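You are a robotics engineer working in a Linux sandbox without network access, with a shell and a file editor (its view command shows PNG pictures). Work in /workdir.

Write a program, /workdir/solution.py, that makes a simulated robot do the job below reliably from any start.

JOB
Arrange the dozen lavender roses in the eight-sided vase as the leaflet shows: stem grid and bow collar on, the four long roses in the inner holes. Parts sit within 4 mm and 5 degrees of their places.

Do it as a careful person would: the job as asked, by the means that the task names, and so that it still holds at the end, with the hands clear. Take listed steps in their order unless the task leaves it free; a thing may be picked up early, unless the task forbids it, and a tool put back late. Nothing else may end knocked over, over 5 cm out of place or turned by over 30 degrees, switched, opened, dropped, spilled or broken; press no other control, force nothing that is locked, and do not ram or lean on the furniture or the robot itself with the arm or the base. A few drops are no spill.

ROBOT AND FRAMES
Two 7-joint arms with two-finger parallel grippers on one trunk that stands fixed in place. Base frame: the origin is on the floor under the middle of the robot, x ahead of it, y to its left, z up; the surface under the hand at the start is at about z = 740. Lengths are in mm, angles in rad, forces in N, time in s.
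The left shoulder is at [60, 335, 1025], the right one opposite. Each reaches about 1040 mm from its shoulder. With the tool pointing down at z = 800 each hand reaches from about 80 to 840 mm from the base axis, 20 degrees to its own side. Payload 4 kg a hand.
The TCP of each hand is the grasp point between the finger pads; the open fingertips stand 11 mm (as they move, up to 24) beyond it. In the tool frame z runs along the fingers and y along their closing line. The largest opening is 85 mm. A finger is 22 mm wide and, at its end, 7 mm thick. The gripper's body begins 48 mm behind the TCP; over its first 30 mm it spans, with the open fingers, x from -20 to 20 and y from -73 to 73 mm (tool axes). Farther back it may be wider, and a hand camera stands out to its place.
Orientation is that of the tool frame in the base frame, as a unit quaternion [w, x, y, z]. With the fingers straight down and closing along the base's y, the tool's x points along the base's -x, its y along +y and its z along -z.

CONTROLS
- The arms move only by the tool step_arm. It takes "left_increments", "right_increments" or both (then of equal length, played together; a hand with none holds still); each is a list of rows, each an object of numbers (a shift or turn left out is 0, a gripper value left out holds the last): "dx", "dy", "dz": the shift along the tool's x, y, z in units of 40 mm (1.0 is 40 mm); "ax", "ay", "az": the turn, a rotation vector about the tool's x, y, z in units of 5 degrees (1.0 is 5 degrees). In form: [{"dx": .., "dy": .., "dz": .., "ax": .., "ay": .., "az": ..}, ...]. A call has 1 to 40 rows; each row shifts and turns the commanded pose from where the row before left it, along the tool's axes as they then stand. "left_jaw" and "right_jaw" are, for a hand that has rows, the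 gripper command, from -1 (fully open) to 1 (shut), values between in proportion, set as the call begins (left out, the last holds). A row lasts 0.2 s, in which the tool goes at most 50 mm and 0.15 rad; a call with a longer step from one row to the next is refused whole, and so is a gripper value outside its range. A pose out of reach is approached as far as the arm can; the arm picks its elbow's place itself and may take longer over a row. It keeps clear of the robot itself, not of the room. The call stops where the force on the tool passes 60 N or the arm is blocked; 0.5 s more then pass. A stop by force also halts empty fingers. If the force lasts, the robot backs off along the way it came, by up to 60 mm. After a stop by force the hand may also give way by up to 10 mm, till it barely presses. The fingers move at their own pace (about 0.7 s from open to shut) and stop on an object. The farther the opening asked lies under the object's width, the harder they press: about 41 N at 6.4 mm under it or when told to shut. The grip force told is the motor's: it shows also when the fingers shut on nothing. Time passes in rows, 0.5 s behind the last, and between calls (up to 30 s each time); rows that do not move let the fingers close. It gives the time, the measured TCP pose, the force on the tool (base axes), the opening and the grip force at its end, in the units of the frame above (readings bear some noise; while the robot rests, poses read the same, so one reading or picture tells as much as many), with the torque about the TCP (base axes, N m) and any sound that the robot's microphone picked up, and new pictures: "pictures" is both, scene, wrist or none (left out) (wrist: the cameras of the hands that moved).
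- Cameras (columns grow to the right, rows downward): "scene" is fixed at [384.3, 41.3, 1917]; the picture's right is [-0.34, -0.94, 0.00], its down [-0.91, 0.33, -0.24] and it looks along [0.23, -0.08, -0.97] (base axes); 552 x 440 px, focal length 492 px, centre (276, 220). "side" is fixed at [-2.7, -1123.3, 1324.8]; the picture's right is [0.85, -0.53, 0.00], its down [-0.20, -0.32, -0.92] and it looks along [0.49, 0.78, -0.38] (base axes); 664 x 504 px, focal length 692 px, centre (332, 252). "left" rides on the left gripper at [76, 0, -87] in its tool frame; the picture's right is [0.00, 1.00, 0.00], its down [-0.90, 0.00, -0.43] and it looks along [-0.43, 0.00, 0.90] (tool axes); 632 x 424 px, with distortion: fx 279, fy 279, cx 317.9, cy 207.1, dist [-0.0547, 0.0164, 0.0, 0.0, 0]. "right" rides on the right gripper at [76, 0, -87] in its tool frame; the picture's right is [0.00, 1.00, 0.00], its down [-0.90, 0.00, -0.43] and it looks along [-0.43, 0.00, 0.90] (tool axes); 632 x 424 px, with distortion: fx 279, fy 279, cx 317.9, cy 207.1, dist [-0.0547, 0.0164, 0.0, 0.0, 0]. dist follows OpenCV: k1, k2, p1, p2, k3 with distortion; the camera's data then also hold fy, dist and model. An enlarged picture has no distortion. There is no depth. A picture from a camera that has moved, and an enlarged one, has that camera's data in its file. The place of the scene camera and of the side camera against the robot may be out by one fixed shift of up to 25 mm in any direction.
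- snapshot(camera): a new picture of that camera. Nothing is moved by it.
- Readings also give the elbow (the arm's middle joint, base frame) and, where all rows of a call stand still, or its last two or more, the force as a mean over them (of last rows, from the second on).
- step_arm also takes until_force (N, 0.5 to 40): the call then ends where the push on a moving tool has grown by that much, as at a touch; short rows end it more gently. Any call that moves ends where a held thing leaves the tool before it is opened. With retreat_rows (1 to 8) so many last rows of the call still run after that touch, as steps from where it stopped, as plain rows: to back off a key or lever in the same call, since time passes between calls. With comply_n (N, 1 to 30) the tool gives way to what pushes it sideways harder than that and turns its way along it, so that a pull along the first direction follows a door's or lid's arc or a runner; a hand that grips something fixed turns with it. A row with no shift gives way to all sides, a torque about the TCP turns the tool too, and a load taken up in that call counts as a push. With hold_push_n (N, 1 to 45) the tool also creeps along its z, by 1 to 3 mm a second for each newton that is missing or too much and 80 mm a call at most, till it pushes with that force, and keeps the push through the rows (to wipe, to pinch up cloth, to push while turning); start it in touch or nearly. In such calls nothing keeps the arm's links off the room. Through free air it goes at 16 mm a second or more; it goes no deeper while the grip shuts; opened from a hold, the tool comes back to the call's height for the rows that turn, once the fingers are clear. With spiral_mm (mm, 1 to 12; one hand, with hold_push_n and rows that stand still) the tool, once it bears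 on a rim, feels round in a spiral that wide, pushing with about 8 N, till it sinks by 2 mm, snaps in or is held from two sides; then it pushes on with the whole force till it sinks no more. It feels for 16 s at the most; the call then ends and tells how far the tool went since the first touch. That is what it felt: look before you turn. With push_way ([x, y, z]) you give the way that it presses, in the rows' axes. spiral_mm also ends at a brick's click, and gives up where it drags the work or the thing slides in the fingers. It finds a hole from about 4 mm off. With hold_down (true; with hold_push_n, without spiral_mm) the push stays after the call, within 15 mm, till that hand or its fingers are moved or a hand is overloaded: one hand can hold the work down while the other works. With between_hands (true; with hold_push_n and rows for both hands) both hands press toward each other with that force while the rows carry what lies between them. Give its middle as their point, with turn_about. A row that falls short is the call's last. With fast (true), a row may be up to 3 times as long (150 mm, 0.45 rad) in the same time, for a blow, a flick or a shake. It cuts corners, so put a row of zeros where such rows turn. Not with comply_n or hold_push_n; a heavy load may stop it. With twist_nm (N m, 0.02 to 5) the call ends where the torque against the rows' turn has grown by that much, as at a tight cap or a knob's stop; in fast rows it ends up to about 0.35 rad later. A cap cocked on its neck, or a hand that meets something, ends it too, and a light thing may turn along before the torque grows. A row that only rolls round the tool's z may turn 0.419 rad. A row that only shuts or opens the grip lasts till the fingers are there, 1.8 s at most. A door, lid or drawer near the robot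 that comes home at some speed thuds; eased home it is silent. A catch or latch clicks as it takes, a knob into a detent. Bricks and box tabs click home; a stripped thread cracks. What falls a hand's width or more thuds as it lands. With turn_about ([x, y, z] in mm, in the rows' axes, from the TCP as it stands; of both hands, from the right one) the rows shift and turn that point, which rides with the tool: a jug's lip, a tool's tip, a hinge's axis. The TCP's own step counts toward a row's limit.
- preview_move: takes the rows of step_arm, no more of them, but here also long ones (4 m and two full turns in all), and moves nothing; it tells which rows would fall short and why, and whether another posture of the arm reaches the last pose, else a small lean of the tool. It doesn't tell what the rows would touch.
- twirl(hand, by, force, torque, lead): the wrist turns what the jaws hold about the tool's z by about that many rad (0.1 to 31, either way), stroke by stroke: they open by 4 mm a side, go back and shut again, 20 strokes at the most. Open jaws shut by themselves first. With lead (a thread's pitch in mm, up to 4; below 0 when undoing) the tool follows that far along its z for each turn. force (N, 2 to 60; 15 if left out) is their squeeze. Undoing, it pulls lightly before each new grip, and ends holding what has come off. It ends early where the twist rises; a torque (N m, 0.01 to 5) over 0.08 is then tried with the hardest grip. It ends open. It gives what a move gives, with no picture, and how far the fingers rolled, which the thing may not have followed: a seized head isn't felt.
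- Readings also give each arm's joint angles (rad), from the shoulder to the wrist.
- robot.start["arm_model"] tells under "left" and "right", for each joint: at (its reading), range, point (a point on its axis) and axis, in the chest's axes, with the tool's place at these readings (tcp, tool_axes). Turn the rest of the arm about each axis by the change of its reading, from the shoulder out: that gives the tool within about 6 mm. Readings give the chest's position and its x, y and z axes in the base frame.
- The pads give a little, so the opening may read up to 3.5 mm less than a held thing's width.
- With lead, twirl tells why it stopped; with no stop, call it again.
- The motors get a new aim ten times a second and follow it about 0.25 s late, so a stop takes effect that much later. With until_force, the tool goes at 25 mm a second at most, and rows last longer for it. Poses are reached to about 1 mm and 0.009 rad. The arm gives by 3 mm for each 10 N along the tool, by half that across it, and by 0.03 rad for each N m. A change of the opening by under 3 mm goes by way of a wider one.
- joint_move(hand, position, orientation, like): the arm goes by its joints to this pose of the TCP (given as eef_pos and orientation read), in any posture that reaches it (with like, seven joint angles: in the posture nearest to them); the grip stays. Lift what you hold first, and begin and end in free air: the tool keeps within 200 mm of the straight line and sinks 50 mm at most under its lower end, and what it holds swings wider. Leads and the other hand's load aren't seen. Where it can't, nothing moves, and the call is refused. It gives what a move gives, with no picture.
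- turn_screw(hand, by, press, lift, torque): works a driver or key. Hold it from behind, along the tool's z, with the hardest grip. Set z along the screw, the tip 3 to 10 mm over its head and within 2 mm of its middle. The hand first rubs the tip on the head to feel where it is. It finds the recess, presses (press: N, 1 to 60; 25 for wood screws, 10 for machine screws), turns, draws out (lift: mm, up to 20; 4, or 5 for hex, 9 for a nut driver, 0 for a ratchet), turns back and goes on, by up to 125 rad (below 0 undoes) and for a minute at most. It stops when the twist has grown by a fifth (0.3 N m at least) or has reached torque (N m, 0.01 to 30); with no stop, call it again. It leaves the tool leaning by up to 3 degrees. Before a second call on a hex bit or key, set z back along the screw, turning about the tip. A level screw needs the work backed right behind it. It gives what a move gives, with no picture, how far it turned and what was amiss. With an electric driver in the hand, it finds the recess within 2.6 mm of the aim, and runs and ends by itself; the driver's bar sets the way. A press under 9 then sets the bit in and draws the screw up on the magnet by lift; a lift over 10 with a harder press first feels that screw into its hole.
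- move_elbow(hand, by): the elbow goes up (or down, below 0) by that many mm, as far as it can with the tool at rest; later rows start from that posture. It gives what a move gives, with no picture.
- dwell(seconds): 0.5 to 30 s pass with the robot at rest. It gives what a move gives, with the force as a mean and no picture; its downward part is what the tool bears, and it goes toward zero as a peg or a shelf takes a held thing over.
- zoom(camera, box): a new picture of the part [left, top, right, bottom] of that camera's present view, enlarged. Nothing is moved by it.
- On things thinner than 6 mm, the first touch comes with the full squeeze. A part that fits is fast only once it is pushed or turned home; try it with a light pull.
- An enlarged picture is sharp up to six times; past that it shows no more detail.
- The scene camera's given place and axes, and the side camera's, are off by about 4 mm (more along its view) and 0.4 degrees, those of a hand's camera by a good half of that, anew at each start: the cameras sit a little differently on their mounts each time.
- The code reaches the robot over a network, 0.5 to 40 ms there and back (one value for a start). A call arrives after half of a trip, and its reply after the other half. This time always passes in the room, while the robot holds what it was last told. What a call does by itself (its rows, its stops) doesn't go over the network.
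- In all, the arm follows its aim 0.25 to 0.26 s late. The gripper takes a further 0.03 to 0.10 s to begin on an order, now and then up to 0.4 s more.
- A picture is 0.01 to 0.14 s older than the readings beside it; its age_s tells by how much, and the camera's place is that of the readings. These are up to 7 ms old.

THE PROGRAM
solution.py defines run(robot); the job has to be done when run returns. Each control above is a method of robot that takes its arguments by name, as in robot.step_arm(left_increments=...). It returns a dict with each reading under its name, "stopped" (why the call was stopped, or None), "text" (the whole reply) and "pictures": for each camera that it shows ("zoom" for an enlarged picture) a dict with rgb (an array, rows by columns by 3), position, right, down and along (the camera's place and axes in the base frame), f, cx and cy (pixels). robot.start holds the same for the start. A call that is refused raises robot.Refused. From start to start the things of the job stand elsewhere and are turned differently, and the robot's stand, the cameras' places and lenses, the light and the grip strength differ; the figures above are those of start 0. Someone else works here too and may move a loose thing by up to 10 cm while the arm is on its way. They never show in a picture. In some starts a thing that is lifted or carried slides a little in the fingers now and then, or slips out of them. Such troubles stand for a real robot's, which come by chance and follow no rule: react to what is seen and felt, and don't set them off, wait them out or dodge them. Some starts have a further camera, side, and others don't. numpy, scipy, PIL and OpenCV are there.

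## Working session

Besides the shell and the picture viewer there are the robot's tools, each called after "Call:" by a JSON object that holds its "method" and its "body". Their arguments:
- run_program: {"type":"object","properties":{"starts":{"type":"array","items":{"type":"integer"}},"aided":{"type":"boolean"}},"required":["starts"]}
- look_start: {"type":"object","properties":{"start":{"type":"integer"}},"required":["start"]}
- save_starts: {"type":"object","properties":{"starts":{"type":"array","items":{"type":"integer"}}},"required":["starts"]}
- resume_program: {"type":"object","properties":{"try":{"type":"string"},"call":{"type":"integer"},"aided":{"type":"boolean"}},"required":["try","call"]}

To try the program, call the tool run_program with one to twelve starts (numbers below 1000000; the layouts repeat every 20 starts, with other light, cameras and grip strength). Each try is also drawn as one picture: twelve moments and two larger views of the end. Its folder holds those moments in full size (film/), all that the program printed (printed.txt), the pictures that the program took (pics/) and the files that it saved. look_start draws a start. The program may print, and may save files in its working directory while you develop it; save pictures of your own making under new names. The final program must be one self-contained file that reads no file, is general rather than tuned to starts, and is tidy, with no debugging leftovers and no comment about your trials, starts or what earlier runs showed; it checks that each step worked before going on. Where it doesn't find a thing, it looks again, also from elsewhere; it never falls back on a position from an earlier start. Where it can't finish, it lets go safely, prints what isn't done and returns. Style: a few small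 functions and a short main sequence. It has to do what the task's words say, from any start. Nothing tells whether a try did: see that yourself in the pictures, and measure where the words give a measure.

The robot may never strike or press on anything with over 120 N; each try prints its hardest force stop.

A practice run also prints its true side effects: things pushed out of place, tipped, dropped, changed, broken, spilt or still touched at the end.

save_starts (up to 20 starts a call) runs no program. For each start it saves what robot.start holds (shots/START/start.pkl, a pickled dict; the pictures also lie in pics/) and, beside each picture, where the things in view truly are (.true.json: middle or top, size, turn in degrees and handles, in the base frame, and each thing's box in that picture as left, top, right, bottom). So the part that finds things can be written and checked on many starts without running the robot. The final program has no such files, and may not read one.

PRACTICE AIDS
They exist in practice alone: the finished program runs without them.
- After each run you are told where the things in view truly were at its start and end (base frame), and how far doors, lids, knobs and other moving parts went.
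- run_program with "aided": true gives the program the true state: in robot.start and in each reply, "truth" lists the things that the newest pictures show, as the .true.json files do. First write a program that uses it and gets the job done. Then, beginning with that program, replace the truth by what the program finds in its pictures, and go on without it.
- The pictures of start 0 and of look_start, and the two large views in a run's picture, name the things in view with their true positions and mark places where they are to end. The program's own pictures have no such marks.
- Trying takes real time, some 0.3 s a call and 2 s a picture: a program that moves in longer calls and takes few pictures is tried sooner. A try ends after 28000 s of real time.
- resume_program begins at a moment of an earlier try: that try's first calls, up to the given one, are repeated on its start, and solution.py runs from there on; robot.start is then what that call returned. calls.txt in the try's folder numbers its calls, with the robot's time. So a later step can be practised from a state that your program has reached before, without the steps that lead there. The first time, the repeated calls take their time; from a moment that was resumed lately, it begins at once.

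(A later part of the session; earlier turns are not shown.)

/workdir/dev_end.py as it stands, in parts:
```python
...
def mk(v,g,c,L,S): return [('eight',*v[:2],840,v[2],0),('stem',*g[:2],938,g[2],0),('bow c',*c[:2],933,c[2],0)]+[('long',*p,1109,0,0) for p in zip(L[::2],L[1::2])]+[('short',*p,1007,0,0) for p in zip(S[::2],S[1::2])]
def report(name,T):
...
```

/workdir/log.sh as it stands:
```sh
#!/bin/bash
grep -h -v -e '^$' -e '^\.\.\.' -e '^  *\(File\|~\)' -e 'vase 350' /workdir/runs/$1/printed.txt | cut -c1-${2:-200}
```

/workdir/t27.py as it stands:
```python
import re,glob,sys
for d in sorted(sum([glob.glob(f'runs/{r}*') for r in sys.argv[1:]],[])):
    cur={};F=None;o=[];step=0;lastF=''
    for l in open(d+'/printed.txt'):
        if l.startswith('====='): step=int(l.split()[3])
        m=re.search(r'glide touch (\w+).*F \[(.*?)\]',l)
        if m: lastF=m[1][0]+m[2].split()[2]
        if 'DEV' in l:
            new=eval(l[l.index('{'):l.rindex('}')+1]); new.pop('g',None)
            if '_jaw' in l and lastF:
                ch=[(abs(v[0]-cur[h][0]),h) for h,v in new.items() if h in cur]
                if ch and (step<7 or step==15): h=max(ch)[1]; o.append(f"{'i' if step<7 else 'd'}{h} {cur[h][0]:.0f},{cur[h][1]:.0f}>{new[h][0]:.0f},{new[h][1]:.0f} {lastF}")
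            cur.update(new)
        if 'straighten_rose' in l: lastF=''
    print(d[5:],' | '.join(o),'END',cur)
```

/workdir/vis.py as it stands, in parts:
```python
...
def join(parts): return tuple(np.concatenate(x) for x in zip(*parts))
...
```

View /workdir/runs/032_start168/film.png

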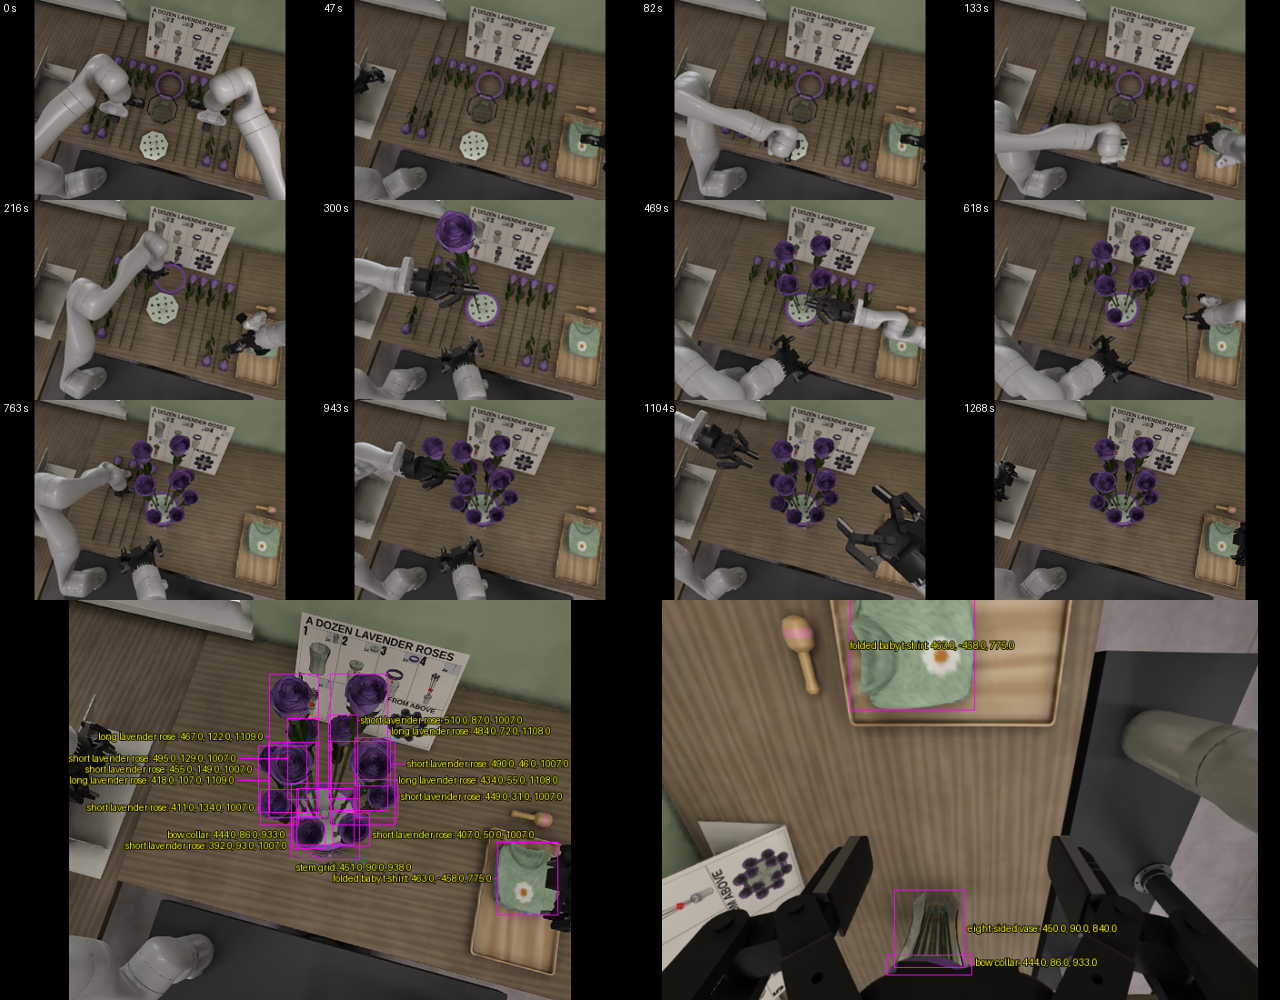

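```bash
cd /workdir && cat > ends.py <<'EOF'
from dev_end import *
D={
105:((448,91,-69),(449,90,-69),(443,89,-69),[464,124,416,108,483,75,433,59],[492,131,508,88,408,133,451,149,490,48,390,92,406,49,448,31]),
120:((550,-10,-67),(551,-12,-67),(545,-13,-65),[566,21,518,1,584,-25,540,-45],[508,30,610,-11,592,31,550,48,551,-71,593,-53,492,-12,509,-54]),
143:((500,90,-68),(500,89,-68),(493,87,-65),[515,121,467,100,531,74,487,58],[458,130,559,88,542,130,500,148,500,30,542,47,441,89,458,48]),
168:((450,90,-68),(451,90,-70),(444,86,-69),[467,122,418,107,484,72,434,55],[411,134,510,87,495,129,455,149,449,31,490,46,392,93,407,50]),
192:((450,-10,-68),(451,-12,-68),(444,-15,-66),[465,22,418,4,483,-26,436,-45],[409,30,510,-11,493,29,452,47,451,-71,493,-53,392,-11,408,-53]),
}
#MORE
for k,v in D.items():
    if len(sys.argv)<2 or k>=int(sys.argv[1]): report(str(k),mk(*v))
EOF
python3 ends.py; ./log.sh 032_start168 | sed -n '/step 15/,$p' | head -70; ./log.sh 032_start168 | grep -B14 -A6 'falls short'
```

```text
105          grid 1.4 +0.0deg  collar 1.1 +0.0deg  long 3.1 3.4 1.7 4.7  short 2.0 1.5 0.1 0.5 2.1 2.6 2.4 2.6
120          grid 2.2 +0.5deg  collar 1.1 +2.5deg  long 3.1 2.1 4.8 3.5  short 1.1 0.1 1.4 2.0 3.1 3.3 2.9 2.3
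143          grid 1.0 -0.5deg  collar 1.1 +2.5deg  long 2.1 3.4 0.8 3.1  short 1.4 0.1 1.4 1.5 1.5 2.1 2.3 2.3
168          grid 1.0 -2.5deg  collar 1.5 -1.5deg  long 4.1 4.1 4.9 5.8  short 4.5 5.1 3.6 3.0 2.3 1.5 3.2 3.7
192          grid 2.2 -0.5deg  collar 2.5 +1.5deg  long 2.2 1.3 3.9 3.5  short 2.8 2.2 0.9 1.0 2.3 3.3 2.9 2.3
===== 959/521 step 15 dress_roses () <[449.7  90.3 945.8] [21.  0.  0.]>
960/523 see_part  grid on the vase -> (<[449.9  90.5 945.8] [20.9  0.   0. ]> 0.71)
978/534 bloom_offset  -> [-2.7 10.5  0. ]
978/534 bloom_offset  -> [-13.4   5.5   0. ]
978/534 bloom_offset  -> [-8.   5.2  0. ]
978/534 bloom_offset  -> [11.  -3.5  0. ]
    992/540 glide touch False [ 466.7  150.6 1277. ] left [-0.8 -0.4  1. ] F [-0.5  0.2 -0.2] w 22.7
    994/542 glide touch True [ 468.1  148.3 1277.2] left [-2.   7.3  1.2] F [ 0.1 -0.4  3. ] w 6.4
    995/543 glide touch True [ 468.1  148.3 1277.2] left [0.2 0.4 8. ] F [ 0.3 -0.6  0.4] w 6.4
998/545 straighten_rose  0 -> None
    1009/548 glide touch False [ 398.4  124.7 1277.3] left [ 1.1 -0.4  1. ] F [ 0.4 -0.3  0.5] w 22.2
    1012/550 glide touch True [ 404.   122.5 1278. ] left [-6.   2.7  1.7] F [-0.9  0.3  4.3] w 6.6
    1013/551 glide touch True [ 403.9  122.9 1278. ] left [-0.5  0.6  8. ] F [-0.8 -0.3  1.2] w 6.6
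1016/553 straighten_rose  1 -> None
    1028/556 glide touch False [ 421.1   42.2 1276.8] left [-0.6  0.4  0.9] F [-0.5 -0.3  0.1] w 21.5
    1031/558 glide touch False [ 428.8   37.  1276.6] left [-0.5  0.2  0.7] F [-0.6  0.2  2.9] w 6.0
    1032/559 glide touch True [ 429.7   36.8 1276.6] left [ 0.2 -0.5  8.6] F [ 0.  -0.5  0.5] w 6.0
1035/561 straighten_rose  2 -> None
    1046/564 glide touch False [ 500.2   57.4 1276.5] left [-0.6  0.   0.3] F [ 0.   0.2 -0.4] w 21.9
    1049/566 glide touch True [ 491.7   60.2 1277.4] left [ 1.3 -0.5  1.2] F [ 0.3 -0.5  0.2] w 5.9
    1050/567 glide touch True [ 491.2   59.2 1277.7] left [-0.1 -1.2  8.3] F [ 0.6 -0.6  0.9] w 5.9
1053/569 straighten_rose  3 -> None
1066/575 see_part  grid on the vase -> (<[449.5  90.3 945.7] [20.7  0.   0. ]> 0.70)
1084/587 bloom_offset  -> [-4.  10.3  0. ]
1084/587 bloom_offset  -> [-12.6   6.1   0. ]
1084/587 bloom_offset  -> [-5.3 -5.1  0. ]
1084/587 bloom_offset  -> [  8.8 -10.9   0. ]
    1097/593 glide touch False [ 466.4  151.3 1276. ] left [0.1 0.8 0. ] F [0.5 0.7 0.4] w 22.4
    1100/595 glide touch True [ 468.8  145.6 1276.6] left [-1.3  4.9  0.6] F [-0.1 -0.6  0.9] w 6.4
    1101/596 glide touch True [ 468.7  145.8 1276.6] left [0.1 0.6 8. ] F [-1.1  0.6  1.5] w 6.4
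1104/598 straighten_rose  0 -> None
    1114/601 glide touch False [ 396.5  125.5 1276.9] left [-1.   0.1  0.6] F [ 0.6 -0.7 -0.4] w 22.0
    1117/603 glide touch True [ 402.6  122.8 1277.6] left [-6.9  3.2  1.3] F [-0.4  0.   0.8] w 6.3
    1118/604 glide touch True [ 402.9  123.5 1277.5] left [-0.1  0.9  7.9] F [-0.1 -0.3  0.3] w 6.3
1121/606 straighten_rose  1 -> None
    1136/612 glide touch False [ 499.3   51.9 1276.1] left [ 0.5  0.2 -0.1] F [0.2 0.7 0.4] w 22.4
    1139/614 glide touch True [ 493.1   59.2 1277. ] left [ 2.7 -2.9  0.8] F [-0.1  0.2  1.2] w 6.2
    1140/615 glide touch True [ 493.7   58.7 1277.1] left [ 1.  -0.7  8.1] F [ 0.8  0.1 -0.4] w 6.2
1142/617 straighten_rose  3 -> None
1157/623 see_part  grid on the vase -> (<[449.3  90.  945.7] [20.8  0.   0. ]> 0.73)
1169/630 bloom_offset  -> [-2.3 14.1  0. ]
1169/630 bloom_offset  -> [-12.6   6.1   0. ]
1169/630 bloom_offset  -> [-6.9 -6.4  0. ]
1169/630 bloom_offset  -> [ 4.8 -7.1  0. ]
    1183/636 glide touch False [ 465.3  153.  1276.3] left [-0.5 -0.1  0.3] F [-0.6 -0.1 -0.5] w 21.4
    1186/638 glide touch False [ 468.3  140.6 1277.5] left [0.4 0.9 1.5] F [-0.7  0.5  1.3] w 6.6
    1187/639 glide touch True [ 468.1  140.1 1277.6] left [0.4 0.9 9.6] F [0.1 0.6 0.2] w 6.6
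1190/641 straighten_rose  0 -> None
    1200/644 glide touch False [ 397.4  124.8 1276.9] left [ 0.1 -0.3  0.6] F [ 0.8 -0.5  0.4] w 21.9
    1202/646 glide touch True [ 403.3  123.5 1277.6] left [-6.   4.2  1.3] F [-0.7  0.4  3.8] w 6.4
    1204/647 glide touch True [ 403.3  123.4 1277.6] left [-0.4  0.1  8. ] F [ 0.  -0.4  0.7] w 6.4
1206/649 straighten_rose  1 -> None
    1219/653 glide touch False [ 422.4   32.7 1276.6] left [ 0.6 -0.5  0.7] F [0.1 0.2 0.7] w 22.3
    1222/655 glide touch True [ 425.1   35.9 1276.8] left [-3.2 -3.4  0.9] F [ 0.1 -0.8  0.9] w 6.3
    1223/656 glide touch True [ 425.2   35.6 1276.8] left [-0.1 -0.7  8. ] F [0.1 0.5 0.7] w 6.3
1226/658 straighten_rose  2 -> None
1236/663 see_part  grid on the vase -> (<[450.6  89.5 945.8] [20.2  0.   0. ]> 0.70)
1249/670 bloom_offset  -> [4.6 5.3 0. ]
1249/670 bloom_offset  -> [-6.9  7.1  0. ]
1249/670 bloom_offset  -> [-6.7 -9.4  0. ]
1249/670 bloom_offset  -> [  8.1 -10.2   0. ]
Not done: 3 of the long roses will not stand quite straight.
===== 1249/670 step 16 withdraw () <[450.6  89.5 945.8] [20.2  0.   0. ]>
mounts [('left', array([-0.6, -1.6, -1.3]), '<[ 1.7  1.6 -3.4] [ 0.1 -0.1  0. ]>'), ('right', array([0. , 0. , 0.8]), '<[ 1.  -0.9 -3. ] [ 0.  -0.2 -0.1]>')] real 2002 cpu 132
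END 
472/251 stem_shows  207.00 -> True
===== 472/251 step 7 plant_rose (7) <[450.4  88.5 945.1] [22.2  0.   0. ]>
488/258 seek_rose right 499.00 -> (Rose499<[ 219.4 -147.9  743.5] [-0.3 -2.5 -0. ]> 305.00 0)
    493/263 glide touch False [ 523.7 -148.9  767.9] left [ 0.  -0.  -0.1] F [-0.2  0.2  0.1] w 18.7
497/266 take right 19 6.30 -> <[ 523.8 -148.9  768.3] [   0.3   -2.6 -179.9]>
497/267 see_held_rose right -> <[-303.2    0.     7.4] [  0.   -0.4 180. ]>
511/273 see_part  grid on the vase -> (<[449.5  88.9 945.3] [21.9  0.   0. ]> 0.85)
511/274 see_held_rose right -> <[-305.2    0.     9.2] [  0.   -0.1 180. ]>
511/274 held <[-305.2    0.     9.2] [  0.   -0.1 180. ]>
514/276 stem_shows  45.00 -> True
    515/277 glide touch False [ 353.8   79.6 1266.6] left [-0.3 -0.4 -0.6] F [ 0.8  0.1 -1.4] w 6.1
    516/278 glide touch False [ 357.4   80.5 1253.3] left [ 0.9 -0.  -0.4] F [-0.6  0.3 -1.2] w 6.1
    518/279 glide touch False [ 359.8   81.2 1227.6] left [ 0.3  0.7 -0.4] F [ 0.3 -0.9 -0.3] w 6.1
    526/280 glide touch True [ 382.9   81.6 1057.4] left [-2.9  1.5 19.6] F [-0.8  0.3  0.4] w 6.1
528/282 insert_rose SETBACK the right arm falls short
528/282 !!!!! SETBACK the right arm falls short
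plant rose: the right arm falls short
529/284 stem_shows  207.00 -> True
===== 529/284 step 8 plant_rose (10) <[449.5  88.9 945.3] [21.9  0.   0. ]>
550/292 seek_rose right 499.00 -> (Rose499<[219.4 -88.  743.5] [-0.3 -2.5  0. ]> 316.00 0)
    555/297 glide touch False [535.  -87.9 768. ] left [ 0.4  0.7 -0.4] F [ 0.2  0.5 -0.4] w 18.4
559/300 take right 19 6.30 -> <[535.2 -87.9 769.1] [  -0.1   -2.4 -179.9]>
559/301 see_held_rose right -> <[-436.6   -0.    13.4] [  0.    0.3 180. ]>
```

```bash
cd /workdir; python3 t27.py 030; for s in 3 4; do ./log.sh 030_start$s 170 | grep -e DEV -e ===== | sed -n '/step 3/,/step 15/p' | cut -c1-140; done; cat shots/0/pics/000_scene.true.json | head -60
```

```text
030_start2 i1 0,2>4,2 T0.7 | i0 0,1>1,1 T0.1 | d0 4,-1>4,-0 F-0.6 | d0 2,-0>4,-1 F1.1 | d1 5,-5>6,-5 F-1. | d1 2,-3>4,-3 T3.7 | d0 4,-2>3,-2 F-0.3 | d0 1,-0>5,-1 F1.6 | d1 -0,-1>2,-1 T1.6 | d3 1,-1>5,-3 F2.6 | d0 1,-1>4,-1 F0.8 | d1 3,-2>3,-2 F-0.1 | d1 -1,-1>4,-2 F2.3 | d3 1,-1>2,-1 T0.9 | d0 -0,-1>4,-1 F2.7 | d1 4,-1>4,-0 F0.5 | d1 -1,0>4,-1 F3.5 | d0 0,-2>2,-2 F0.9 | d1 4,-1>4,-0 F0.2 | d1 2,-0>3,-1 T2.3 | d3 4,-5>4,-4 F1.1 | d3 2,-2>3,-3 T1.1 | d0 -0,-1>4,-1 T1.1 | d1 1,-0>2,-1 T0.9 | d3 2,-2>4,-3 F1.4 END {1: (3.3, -1.5, 4), 0: (-9.4, 23.9, 8), 3: (-29.5, -1.1, 6), 2: (-27.1, 4.8, 6)}
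030_start21 i0 -2,2>1,2 T0.9 | i3 1,-2>2,-2 T0.3 | i2 0,0>2,-1 T-0.4 | d2 2,-1>6,-0 F1.5 | d3 -1,-2>2,-2 F1.4 | d2 6,-0>6,-2 F0.3 | d3 3,-2>1,-3 F-0.3 | d3 -1,-1>4,-2 F1.6 | d2 1,-1>4,-1 F0.9 | d3 -1,-1>3,-2 F2.4 | d3 -1,0>4,-1 F3.3 | d3 4,-1>3,-2 F-0.5 | d3 -0,-0>4,-1 F2.9 | d3 4,-1>3,-2 F0.4 | d3 0,-1>2,-2 T1.5 END {0: (1.9, 2.9, 4), 1: (2.4, 0.7, 3), 3: (2.2, -2.1, 5), 2: (3.0, -1.5, 4)}
030_start3 i1 -0,3>1,2 T1.4 | i0 -1,-2>2,-2 T-0.1 | i3 -2,1>1,2 T0.5 | i2 -0,2>3,1 T0.8 | d0 1,-3>1,-2 F0.9 | d0 -2,-2>4,-2 F1.2 | d1 -2,1>3,2 F1.2 | d2 2,-5>1,-5 F0.4 | d2 1,2>2,2 F-0.8 | d0 4,-2>3,-1 F-0.4 | d0 -0,-0>2,-0 T2.5 | d1 1,2>2,3 T2.7 | d0 -1,-0>3,0 T1. | d1 -1,1>2,1 F1.8 | d0 -1,-0>1,-1 T0.9 | d1 2,1>2,2 F-0.7 | d1 -0,2>1,2 T3.1 END {1: (1.3, 1.5, 4), 0: (1.1, -0.7, 4), 3: (3.4, -0.8, 4), 2: (2.2, 1.9, 4)}
030_start4 i1 -1,2>-0,2 T1. | i0 -2,0>-0,-0 T0.2 | i3 1,-1>1,-1 T0.8 | i2 -0,3>1,2 T0.3 | d1 -0,3>0,4 F-0.5 END {1: (-0.6, 0.8, 3), 0: (-0.2, -0.1, 4), 3: (3.0, 0.1, 4), 2: (1.4, 3.8, 4)}
===== 249/122 step 3 plant_rose (1) <[501.6  88.8 943.8] [22.3  0.   0. ]>
      DEV 165 step_arm until_force {'g': (500.0, 90.0, -67.0), 1: (-0.4, 3.0, 3)} [466.1, 111.3, 1144.6] [312.3, 129.4, 1166.6]
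      DEV 166 step_arm left_jaw {1: (0.9, 2.5, 4)} [465.8, 111.6, 1144.5] [312.3, 129.4, 1166.6]
===== 323/168 step 4 plant_rose (0) <[501.4  89.  946.1] [22.5  0.   0. ]>
      DEV 195 step_arm until_force {0: (-0.7, -1.5, 3)} [517.0, 136.4, 1205.7] [311.9, 129.7, 1169.3]
      DEV 196 step_arm left_jaw {0: (1.5, -1.6, 4)} [516.9, 137.4, 1205.7] [311.9, 129.7, 1169.3]
===== 372/198 step 5 plant_rose (3) <[501.4  89.  945.9] [22.7  0.   0. ]>
      DEV 226 step_arm until_force {3: (-1.9, 1.3, 3)} [310.7, 49.0, 1170.3] [533.6, 69.6, 1144.0]
      DEV 227 step_arm right_jaw {3: (1.3, 1.5, 3)} [310.7, 49.0, 1170.3] [533.5, 69.6, 1144.0]
===== 424/229 step 6 plant_rose (2) <[501.6  87.8 945.6] [22.3  0.   0. ]>
      DEV 255 step_arm until_force {'g': (501.0, 90.0, -67.0), 2: (-0.0, 2.1, 3)} [311.1, 48.0, 1170.0] [486.6, 45.0, 1143.9]
      DEV 256 step_arm right_jaw {2: (2.6, 1.0, 4)} [311.1, 48.0, 1170.0] [487.5, 44.9, 1143.7]
===== 471/258 step 7 plant_rose (7) <[501.9  88.1 945.5] [22.4  0.   0. ]>
      DEV 279 joint_move orientation {2: (-1.0, -5.9, 4)} [311.3, 48.2, 1170.0] [364.3, -77.0, 1281.4]
      DEV 287 step_arm until_force {'g': (501.0, 90.0, -68.0), 1: (-0.6, 0.8, 4), 0: (3.2, -3.1, 4), 3: (3.1, 2.3, 4), 2: (-1.4, -5.0, 4)} [
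===== 530/290 step 8 plant_rose (10) <[502.1  88.1 945.6] [22.4  0.   0. ]>
===== 588/323 step 9 plant_rose (8) <[503.1  88.2 945.4] [22.2  0.   0. ]>
      DEV 324 joint_move orientation {1: (-1.0, 1.7, 4)} [311.4, 48.2, 1169.9] [550.1, -140.1, 1087.3]
      DEV 365 step_arm until_force {'g': (502.0, 90.0, -68.0)} [301.0, 57.1, 1142.6] [457.0, 33.5, 1056.5]
===== 662/368 step 10 plant_rose (9) <[502.7  88.3 945.6] [22.1  0.   0. ]>
===== 744/408 step 11 plant_rose (11) <[502.8  88.2 945.6] [22.4  0.   0. ]>
      DEV 439 step_arm until_force {'g': (501.0, 89.0, -68.0)} [565.6, 95.6, 1055.5] [313.2, 128.8, 1168.2]
===== 806/442 step 12 plant_rose (4) <[502.5  88.9 946. ] [22.6  0.   0. ]>
      DEV 443 joint_move orientation {1: (-0.4, 3.0, 4), 0: (2.3, -3.5, 4), 3: (3.0, 0.1, 4), 2: (0.8, -5.1, 4)} [581.1, 319.4, 1088.8] [313
===== 856/472 step 13 plant_rose (6) <[501.9  88.6 945.9] [22.2  0.   0. ]>
      DEV 499 step_arm until_force {1: (0.1, 4.3, 4), 0: (1.0, -2.9, 4), 2: (1.7, -4.8, 4)} [454.7, 138.8, 1060.3] [311.8, 129.5, 1169.1]
===== 906/502 step 14 plant_rose (5) <[501.9  88.5 946.1] [22.2  0.   0. ]>
===== 995/552 step 15 dress_roses () <[501.7  88.1 945.9] [22.6  0.   0. ]>
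===== 296/143 step 3 plant_rose (1) <[550.7  88.1 944.7] [22.3  0.   0. ]>
      DEV 169 step_arm until_force {1: (-1.0, 1.7, 3)} [513.9, 113.0, 1142.6] [361.7, 129.3, 1167.6]
      DEV 170 step_arm left_jaw {1: (-0.0, 2.1, 4)} [513.9, 113.0, 1142.6] [361.8, 129.3, 1167.6]
===== 345/172 step 4 plant_rose (0) <[551.4  88.3 946.1] [22.4  0.   0. ]>
      DEV 200 step_arm until_force {0: (-1.5, 0.4, 3)} [562.8, 137.9, 1142.9] [361.8, 129.2, 1169.0]
      DEV 201 step_arm left_jaw {0: (-0.2, -0.1, 3)} [563.3, 139.1, 1142.7] [361.8, 129.2, 1169.0]
===== 395/203 step 5 plant_rose (3) <[551.4  88.5 945.7] [22.4  0.   0. ]>
      DEV 232 step_arm until_force {3: (1.1, -0.7, 3)} [360.4, 48.5, 1170.1] [585.5, 64.3, 1143.9]
      DEV 233 step_arm right_jaw {3: (1.1, -0.7, 4)} [360.4, 48.5, 1170.1] [586.2, 65.2, 1143.9]
===== 451/235 step 6 plant_rose (2) <[551.9  87.5 945.8] [22.1  0.   0. ]>
      DEV 261 step_arm until_force {3: (2.0, -0.3, 4), 2: (-0.4, 3.0, 3)} [361.1, 47.8, 1170.1] [538.1, 45.4, 1143.9]
      DEV 262 step_arm right_jaw {2: (0.9, 2.5, 3)} [361.1, 47.8, 1170.1] [538.9, 45.1, 1143.6]
===== 499/264 step 7 plant_rose (7) <[551.9  87.5 945.7] [22.1  0.   0. ]>
      DEV 295 step_arm until_force {2: (1.8, 2.8, 3)} [361.1, 47.8, 1170.1] [483.9, 78.5, 1056.1]
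===== 556/298 step 8 plant_rose (10) <[552.   87.5 945.8] [22.2  0.   0. ]>
===== 612/331 step 9 plant_rose (8) <[552.   87.5 945.9] [22.2  0.   0. ]>
      DEV 358 step_arm until_force {'g': (550.0, 89.0, -67.0), 0: (-0.2, -0.1, 4), 1: (-0.4, 3.0, 4), 2: (1.4, 3.8, 4)} [361.1, 47.8, 1170.1
===== 663/361 step 10 plant_rose (9) <[552.   87.5 945.9] [22.3  0.   0. ]>
      DEV 397 step_arm until_force {'g': (551.0, 89.0, -67.0), 3: (3.0, 0.1, 4)} [361.1, 47.4, 1169.6] [551.5, 3.8, 1070.0]
===== 744/400 step 11 plant_rose (11) <[552.3  87.3 945.7] [22.5  0.   0. ]>
===== 809/435 step 12 plant_rose (4) <[552.2  88.3 946. ] [22.8  0.   0. ]>
===== 859/466 step 13 plant_rose (6) <[552.1  88.1 946.1] [22.7  0.   0. ]>
===== 910/496 step 14 plant_rose (5) <[552.1  88.1 946. ] [22.8  0.   0. ]>
===== 970/531 step 15 dress_roses () <[551.9  88.2 945.8] [22.7  0.   0. ]>
{"time_s": 0.0, "things": [{"name": "eight-sided vase", "centre": [550.0, -10.0, 840.0], "size": [148.0, 148.0, 200.0], "yaw": -68.0, "tilt": 0, "foot_top_z": [740.0, 940.0], "box": [227, 218, 301, 293]}, {"name": "stem grid", "centre": [391.0, -12.0, 774.0], "size": [150.0, 150.0, 69.0], "yaw": -70.0, "tilt": 0, "foot_top_z": [740.0, 809.0], "box": [257, 298, 324, 367]}, {"name": "bow collar", "centre": [730.0, -10.0, 755.0], "size": [162.0, 175.0, 31.0], "yaw": 90.0, "tilt": 0, "foot_top_z": [740.0, 771.0], "box": [209, 162, 275, 234]}, {"name": "long lavender rose", "centre": [696.0, 362.0, 754.0], "size": [50.0, 50.0, 699.0], "yaw": 180.0, "tilt": 88, "foot_top_z": [718.0, 790.0], "box": [63, 135, 136, 378]}, {"name": "long lavender rose", "centre": [696.0, 273.0, 754.0], "size": [50.0, 50.0, 699.0], "yaw": 180.0, "tilt": 88, "foot_top_z": [718.0, 790.0], "box": [97, 124, 183, 398]}, {"name": "long lavender rose",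 "centre": [696.0, -293.0, 754.0], "size": [50.0, 50.0, 699.0], "yaw": 180.0, "tilt": 88, "foot_top_z": [718.0, 790.0], "box": [304, 57, 421, 310]}, {"name": "long lavender rose", "centre": [695.0, -382.0, 754.0], "size": [50.0, 50.0, 699.0], "yaw": 180.0, "tilt": 88, "foot_top_z": [718.0, 790.0], "box": [335, 47, 426, 234]}, {"name": "short lavender rose", "centre": [574.0, 318.0, 754.0], "size": [50.0, 50.0, 499.0], "yaw": 0.0, "tilt": 87, "foot_top_z": [718.0, 790.0], "box": [91, 205, 161, 413]}, {"name": "short lavender rose", "centre": [574.0, 228.0, 754.0], "size": [50.0, 50.0, 499.0], "yaw": 0.0, "tilt": 87, "foot_top_z": [718.0, 790.0], "box": [128, 193, 200, 398]}, {"name": "short lavender rose", "centre": [574.0, 168.0, 754.0], "size": [50.0, 50.0, 499.0], "yaw": 0.0, "tilt": 87, "foot_top_z": [718.0, 790.0], "box": [152, 185, 225, 389]}, {"name": "short lavender rose", "centre": [574.0, 108.0, 754.0], "size": [50.0, 50.0, 499.0], "yaw": 0.0, "tilt": 87, "foot_top_z": [718.0, 790.0], "box": [175, 177, 251, 379]}, {"name": "short lavender rose", "centre": [574.0, -128.0, 754.0], "size": [50.0, 50.0, 499.0], "yaw": 0.0, "tilt": 87, "foot_top_z": [718.0, 790.0], "box": [267, 146, 348, 343]}, {"name": "short lavender rose", "centre": [574.0, -188.0, 754.0], "size": [50.0, 50.0, 499.0], "yaw": 0.0, "tilt": 87, "foot_top_z": [718.0, 790.0], "box": [289, 138, 372, 334]}, {"name": "short lavender rose", "centre": [574.0, -248.0, 754.0], "size": [50.0, 50.0, 499.0], "yaw": 0.0, "tilt": 87, "foot_top_z": [718.0, 790.0], "box": [312, 131, 396, 325]}, {"name": "short lavender rose", "centre": [574.0, -338.0, 754.0], "size": [50.0, 50.0, 499.0], "yaw": 0.0, "tilt": 87, "foot_top_z": [718.0, 790.0], "box": [346, 119, 427, 300]}]}
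```

View /workdir/start0/pics/000_side.png

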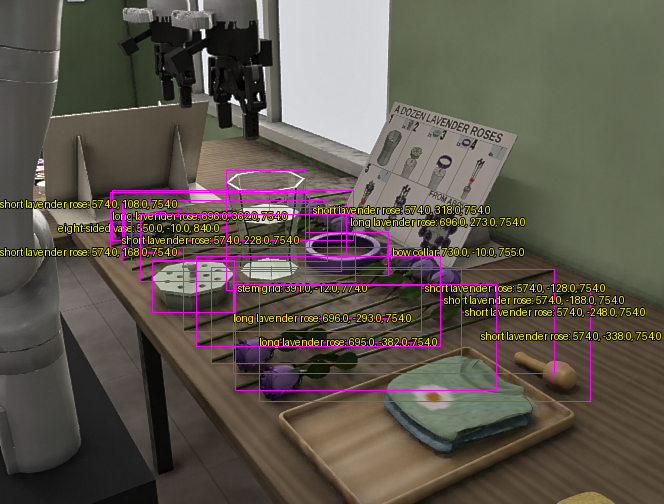

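```bash
cd /workdir && cat > t30.py <<'EOF'
import re,glob,sys,numpy as np
np.set_printoptions(precision=1,suppress=True)
for d in sorted(sum([glob.glob(f'runs/{r}*') for r in sys.argv[1:]],[])):
    v=None;o=[];step=''
    for l in open(d+'/printed.txt'):
        if l.startswith('====='): step=l.split()[3]+l.split()[5]
        m=re.search(r'see_part  (eight|grid on|stem grid|bow).*?-> \(<\[(.*?)\] \[(.*?)\]> (\S+)\)',l)
        if m:
            p=np.array(m[2].split(),float); y=float(m[3].split()[0])
            if m[1]=='eight': v=np.r_[p[:2],y] if v is None or np.hypot(*(p[:2]-v[:2]))>5 else v
            if p[2]>900: o.append(f"{step}{m[1][0]} {p[0]-v[0]:+.1f},{p[1]-v[1]:+.1f},{(y-v[2]+22.5)%45-22.5:+.1f}")
        if 'adjust_collar' in l: o.append('ADJ')
    print(d[5:],v,' | '.join(o),'\n')
EOF
python3 t30.py 032
```

```text
Traceback (most recent call last):
  File "/workdir/t30.py", line 11, in <module>
    if p[2]>900: o.append(f"{step}{m[1][0]} {p[0]-v[0]:+.1f},{p[1]-v[1]:+.1f},{(y-v[2]+22.5)%45-22.5:+.1f}")
                                                  ~^^^
TypeError: 'NoneType' object is not subscriptable
```

```bash
cd /workdir && sed -i "s/eight/vase/g" t30.py && python3 t30.py 032; ./log.sh 032_start120 | sed -n '/step 1 /,/step 3/p'
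```

```text
032_start105 [448.2  90.8  21.4] 1()v +0.0,+0.0,+0.0 | 1()v -0.7,+0.4,+0.1 | 1()s -0.1,-0.3,-0.2 | 2()b +0.1,-0.4,-15.8 | 2()g +0.2,+1.9,-0.1 | 2()g +0.2,-0.2,-0.1 | 2()b +0.6,+0.4,-0.8 | 3(1)g +0.7,+1.0,-0.1 | 4(0)g +1.4,+1.2,-0.3 | 5(3)g +2.4,-0.1,-0.4 | 6(2)g +2.3,-0.2,-0.3 | 7(7)g +2.6,-0.1,-0.2 | 8(10)g +2.5,-0.2,-0.2 | 9(8)g +2.7,+0.0,-0.2 | 10(9)g +2.8,-0.1,-0.1 | 11(11)g +2.0,+1.7,+0.0 | 12(4)g +1.8,+1.8,+0.0 | 13(6)g +1.5,+1.7,+0.0 | 14(5)g +1.6,+1.7,+0.0 | 15()g +1.4,+1.7,-0.1 | 15()g +1.6,+0.6,-0.2 | 15()g +1.2,+0.9,-0.2 | 15()g +1.5,+0.8,-0.1 

032_start120 [550.5 -10.4  22.4] 1()v +0.0,+0.0,+0.0 | 1()v -0.1,-1.1,+0.3 | 1()s -0.4,-0.6,-0.3 | 2()b -0.3,+0.0,+2.2 | 2()b -0.3,-0.4,+2.2 | 2()b -1.4,+7.6,-3.0 | 2()g -0.1,-0.9,-0.3 | 2()g +0.3,-1.1,-0.1 | 2()b +0.2,+0.8,+1.7 | 3(1)g +0.6,-0.2,-0.1 | 4(0)g +0.5,-0.1,+0.0 | 5(3)g +0.9,-0.7,-0.3 | 6(2)g +0.8,-0.6,-0.3 | 7(7)g +1.1,-0.8,-0.1 | 8(10)g +1.4,-1.0,+0.0 | 9(8)g +1.7,-0.8,+0.0 | 10(9)g +2.0,-1.3,+0.3 | 11(11)g +1.9,-0.8,+0.4 | 12(4)g +1.7,-0.8,+0.5 | 13(6)g +1.6,-0.9,+0.5 | 14(5)g +1.5,-1.0,+0.6 | 15()g +1.4,-1.0,+0.6 

032_start143 [499.4  89.2  22.6] 1()v +0.0,+0.0,+0.0 | 1()v +0.0,-1.5,+0.0 | 1()s -0.3,-1.0,-0.1 | 2()b +0.0,-0.9,+2.5 | 2()g +0.2,-0.4,-0.2 | 2()g -0.1,-1.0,-0.2 | 2()b -0.9,+0.1,+2.0 | 3(1)g +0.3,-0.7,-0.2 | 4(0)g +0.5,-1.1,-0.2 | 5(3)g +0.6,-1.2,-0.2 | 6(2)g +0.4,-1.1,-0.2 | 7(7)g +0.5,-1.2,-0.2 | 8(10)g +0.5,-1.1,-0.3 | 9(8)g +0.4,-1.1,-0.2 | 10(9)g +0.4,-1.1,-0.3 | 11(11)g +0.5,-0.7,-0.3 | 12(4)g +0.6,-0.7,-0.4 | 13(6)g +0.7,-0.7,-0.5 | 14(5)g +0.2,-0.8,-0.3 | 15()g +0.3,-0.8,-0.3 

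032_start168 [449.   88.8  22.5] 1()v +0.0,+0.0,+0.0 | 1()v -0.1,-0.5,+0.2 | 1()s +0.8,-0.6,-0.1 | 2()b -5.5,-7.4,+5.8 | 2()g +1.5,+0.9,-0.2 | 2()g +0.9,-0.7,-0.1 | 2()b +0.4,-1.5,+0.8 | 3(1)g +2.0,-0.1,-0.1 | 4(0)g +1.9,+0.3,-0.1 | 5(3)g +1.5,-0.3,-0.2 | 6(2)g +1.4,-0.3,-0.3 | 7(7)g +0.5,+0.1,-0.6 | 8(10)g -0.1,+0.9,-1.2 | 9(8)g +0.0,+0.7,-1.2 | 10(9)g -0.1,+1.1,-1.4 | 11(11)g +0.7,+1.8,-1.3 | 12(4)g +0.9,+1.6,-1.4 | 13(6)g +0.8,+1.6,-1.4 | 14(5)g +0.7,+1.5,-1.5 | 15()g +0.9,+1.7,-1.6 | 15()g +0.5,+1.5,-1.8 | 15()g +0.3,+1.2,-1.7 | 15()g +1.6,+0.7,-2.3 

032_start192 [450.   -8.5  22.6] 1()v +0.0,+0.0,+0.0 | 1()v +0.1,-2.0,-0.1 | 1()s +0.7,-0.7,+0.3 | 2()b +0.9,-0.8,+2.9 | 2()g +1.4,-0.6,+0.1 | 2()g +0.8,-0.7,+0.3 | 2()b +0.2,-0.8,+1.2 | 3(1)g +0.8,-0.9,+0.0 | 4(0)g +0.9,-0.8,+0.0 | 5(3)g +1.4,-1.3,+0.1 | 6(2)g +1.5,-1.6,+0.1 | 7(7)g +1.5,-1.5,+0.1 | 8(10)g +1.6,-1.5,+0.1 | 9(8)g +2.0,-1.5,+0.1 | 10(9)g +1.6,-1.4,+0.0 | 11(11)g +1.2,-0.8,-0.1 | 12(4)g +1.5,-0.4,+0.1 | 13(6)g +1.6,-0.6,+0.0 | 14(5)g +1.8,-0.4,-0.2 | 14(5)g +1.9,+0.1,-0.3 | 15()g +1.6,-0.3,-0.4 | 15()g +0.6,-1.9,-0.4 | 15()g +0.6,-2.1,-0.4 

===== 109/49 step 1 fit_grid () <[550.2  -9.6 940. ] [21.  0.  0.]>
123/54 see_part  vase -> (<[550.5 -10.4 938.8] [22.4  0.   0. ]> 0.86)
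123/55 match_part  stem grid 450 -> (0.51 <[392.2 -11.6 782. ] [21.  0.  0.]>)
123/56 match_part  stem grid 450 -> (0.70 <[398.2   6.4 782. ] [21.  0.  0.]>)
132/59 see_part  stem grid -> (<[392.  -12.1 782. ] [19.8  0.   0. ]> 0.99)
143/64 fit_part  stem grid -> (<[392.  -11.7 782.2] [19.8  0.   0. ]> 0.90)
    146/65 glide touch False [392.6 -12.2 809.1] left [ 0.6 -0.1  0.1] F [0.6 0.6 0.3] w 29.3
149/68 take left 29 17 -> <[392.5 -12.  809.2] [-160.2    0.   179.8]>
159/74 see_part  vase -> (<[550.4 -11.5 941.1] [22.7  0.   0. ]> 0.65)
159/76 held part <[ 0.  -0.4 26.8] [179.9   0.2 179.9]> shares (0.73 0.73 0.74 0.72)
    166/78 glide touch False [ 551.2   -9.8 1016.9] left [0.8 0.2 0.3] F [-1.3 -0.3 -3.6] w 16.7
    168/79 glide touch False [ 549.9  -10.7 1000.8] left [-0.  -0.6 -0.6] F [-0.1  0.7 -3.2] w 16.7
    169/80 glide touch False [551.3  -9.2 989.7] left [ 1.   0.6 -0.1] F [ 0.6 -0.4 -3.2] w 16.7
    171/81 glide touch True [550.4 -10.1 973.2] left [0.7 0.2 5.5] F [-0.1  0.8 -2.4] w 16.7
180/87 see_part  stem grid -> (<[550.1 -11.  946.3] [22.1  0.   0. ]> 0.98)
===== 180/87 step 2 fit_collar () <[550.1 -11.  946.3] [22.1  0.   0. ]>
182/89 see_part  bow collar -> (<[550.2 -10.4 965.1] [114.6   0.    0. ]> 0.26)
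182/90 match_part  bow collar 450 -> (0.46 <[722.2  -9.6 770.4] [0. 0. 0.]>)
182/91 match_part  bow collar 450 -> (0.63 <[730.2   6.4 770.4] [0. 0. 0.]>)
188/94 see_part  bow collar -> (<[723.6 -10.2 770.3] [89.2  0.   0. ]> 0.88)
188/94 !!!!! SETBACK the left arm finds no clear way
fit collar: the left arm finds no clear way
196/97 see_part  bow collar -> (<[550.2 -10.8 965. ] [114.6   0.    0. ]> 0.27)
196/98 match_part  bow collar 450 -> (0.60 <[722.2 -11.6 770.4] [0. 0. 0.]>)
196/99 match_part  bow collar 450 -> (0.63 <[730.2   6.4 770.4] [0. 0. 0.]>)
202/102 see_part  bow collar -> (<[723.5  -9.8 770.5] [89.3  0.   0. ]> 0.88)
202/102 !!!!! SETBACK the left arm finds no clear way
fit collar: the left arm finds no clear way
220/107 see_part  bow collar -> (<[549.1  -2.8 941.6] [109.4   0.    0. ]> 0.18)
220/108 match_part  bow collar 450 -> (0.65 <[722.2  -9.6 770.4] [0. 0. 0.]>)
220/109 match_part  bow collar 450 -> (0.62 <[730.2   6.4 770.4] [0. 0. 0.]>)
227/112 see_part  bow collar -> (<[723.5 -10.5 770.4] [89.8  0.   0. ]> 0.83)
235/116 fit_part  bow collar -> (<[723.7 -10.9 771.4] [89.8  0.   0. ]> 0.67)
    238/117 glide touch False [713.7 -82.5 782.1] left [-0.1  0.3 -0.3] F [-0.3 -0.2 -0.3] w 25.9
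242/120 take right 26.50 14.50 -> <[713.8 -82.5 782.6] [ -7.6   0.2 179.9]>
259/128 see_part  grid on the vase -> (<[550.4 -11.3 945.8] [22.1  0.   0. ]> 0.56)
259/130 held part <[ -3.6 -72.7  11. ] [-98.9   0.7 179.8]> shares (0.47 0.47 0.49 0.45)
    268/132 glide touch False [ 530.2   59.3 1004.9] left [0.3 0.  0.7] F [-0.3  0.2 -0.8] w 14.1
    269/133 glide touch False [529.5  58.8 989.9] left [-0.1 -0.4  1.1] F [ 0.6 -0.4  0.4] w 14.1
    270/134 glide touch False [530.2  58.6 976.2] left [ 0.4 -0.9 -0.1] F [ 0.6  0.1 -0.4] w 14.1
    271/135 glide touch True [530.2  60.2 970.3] left [0.7 0.3 7.5] F [-0.4 -1.3  0.6] w 14.1
283/142 see_part  grid on the vase -> (<[550.8 -11.5 945.1] [22.3  0.   0. ]> 0.99)
285/144 see_part  bow collar -> (<[550.7  -9.6 948.2] [-65.9   0.    0. ]> 0.79)
===== 285/144 step 3 plant_rose (1) <[550.8 -11.5 945.1] [22.3  0.   0. ]>
```

```bash
cd /workdir && ./log.sh 032_start192 | sed -n '/step 14 /,/step 15/p'; sed -n '270,286p' runs/032_start168/calls.txt | cut -c1-250; ls runs/032_start192/pics | sed -n '/^5[01]/p' | head -40; cat picof.py
```

```text
===== 862/476 step 14 plant_rose (5) <[451.6  -9.1 945.6] [22.6  0.   0. ]>
908/493 seek_rose left 499.00 -> (Rose499<[222.7 111.6 743.3] [-0.3 -2.6 -0. ]> 316.00 -24)
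    914/498 glide touch False [538.1 114.7 771.8] left [ 0.4 -0.8 -0.5] F [ 1.  -0.8  0.1] w 19.0
918/501 take left 19 6.30 -> <[537.4 115.5 771.5] [ -0.3  -2.6 156.1]>
918/502 see_held_rose left -> <[-435.6   -0.    13.6] [  0.   -0.2 180. ]>
926/506 see_part  grid on the vase -> (<[451.8  -8.9 945.6] [22.4  0.   0. ]> 0.70)
926/507 see_held_rose left -> <[-313.6    0.    17.6] [  0.   -0.3 180. ]>
926/507 held <[-313.6    0.    17.6] [  0.   -0.3 180. ]>
929/509 stem_shows  45.00 -> True
    930/510 glide touch False [ 452.3  106.5 1274. ] left [0.4 1.  0.7] F [-0.2 -0.3 -0.8] w 6.1
    931/511 glide touch False [ 452.5  103.8 1259.2] left [0.2 0.8 0.2] F [ 0.5  0.4 -0.3] w 6.1
    933/512 glide touch False [ 452.6   99.5 1233.8] left [0.5 0.1 0.4] F [-0.5 -1.3 -0.7] w 6.1
    935/513 glide touch True [ 452.2   95.8 1203.8] left [ -0.4  22.4 160.7] F [-0.8 -0.8 -3. ] w 6.3
    JAM 935/513
940/519 insert_rose SETBACK the stem did not go down its hole
940/519 !!!!! SETBACK the stem did not go down its hole
plant rose: the stem did not go down its hole
943/522 see_part  grid on the vase -> (<[451.9  -8.4 945.6] [22.3  0.   0. ]> 0.68)
943/523 see_held_rose left -> <[-313.7    0.    20.9] [  0.    0.8 180. ]>
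943/523 held <[-313.7    0.    20.9] [  0.    0.8 180. ]>
946/525 stem_shows  45.00 -> True
    947/526 glide touch False [ 451.1  103.6 1273.6] left [-1.2  0.3 -0.5] F [-0.4 -0.5  0.2] w 6.0
    948/527 glide touch False [ 452.4  102.7 1260.9] left [-0.6  0.6  0.6] F [ 0.5 -0.3 -0.8] w 6.0
    950/528 glide touch False [ 452.7   98.2 1234.5] left [-0.1 -0.4  0.5] F [ 0.2 -0.4 -0.5] w 6.0
    958/529 glide touch True [ 452.6   74.2 1069.7] left [-0.6  1.7 26. ] F [-1.1 -0.6  1. ] w 6.4
961/531 insert_rose left 5 -> None
961/532 stem_shows  207.00 -> True
===== 961/532 step 15 dress_roses () <[451.9  -8.4 945.6] [22.3  0.   0. ]>
270 505.9 s joint_move
271 508.2 s joint_move
272 511.1 s joint_move
273 511.1 s zoom
274 511.5 s zoom
275 514.0 s step_arm
276 514.0 s zoom
277 515.2 s step_arm
278 516.3 s step_arm
279 518.0 s step_arm
280 526.0 s step_arm
281 527.0 s step_arm
282 528.3 s step_arm
283 529.3 s joint_move
284 529.3 s zoom
285 532.6 s joint_move
286 535.9 s joint_move
501_left.json
501_left.png
507_left.json
507_left.png
514_zoom.json
514_zoom.png
519_zoom.json
519_zoom.png
```

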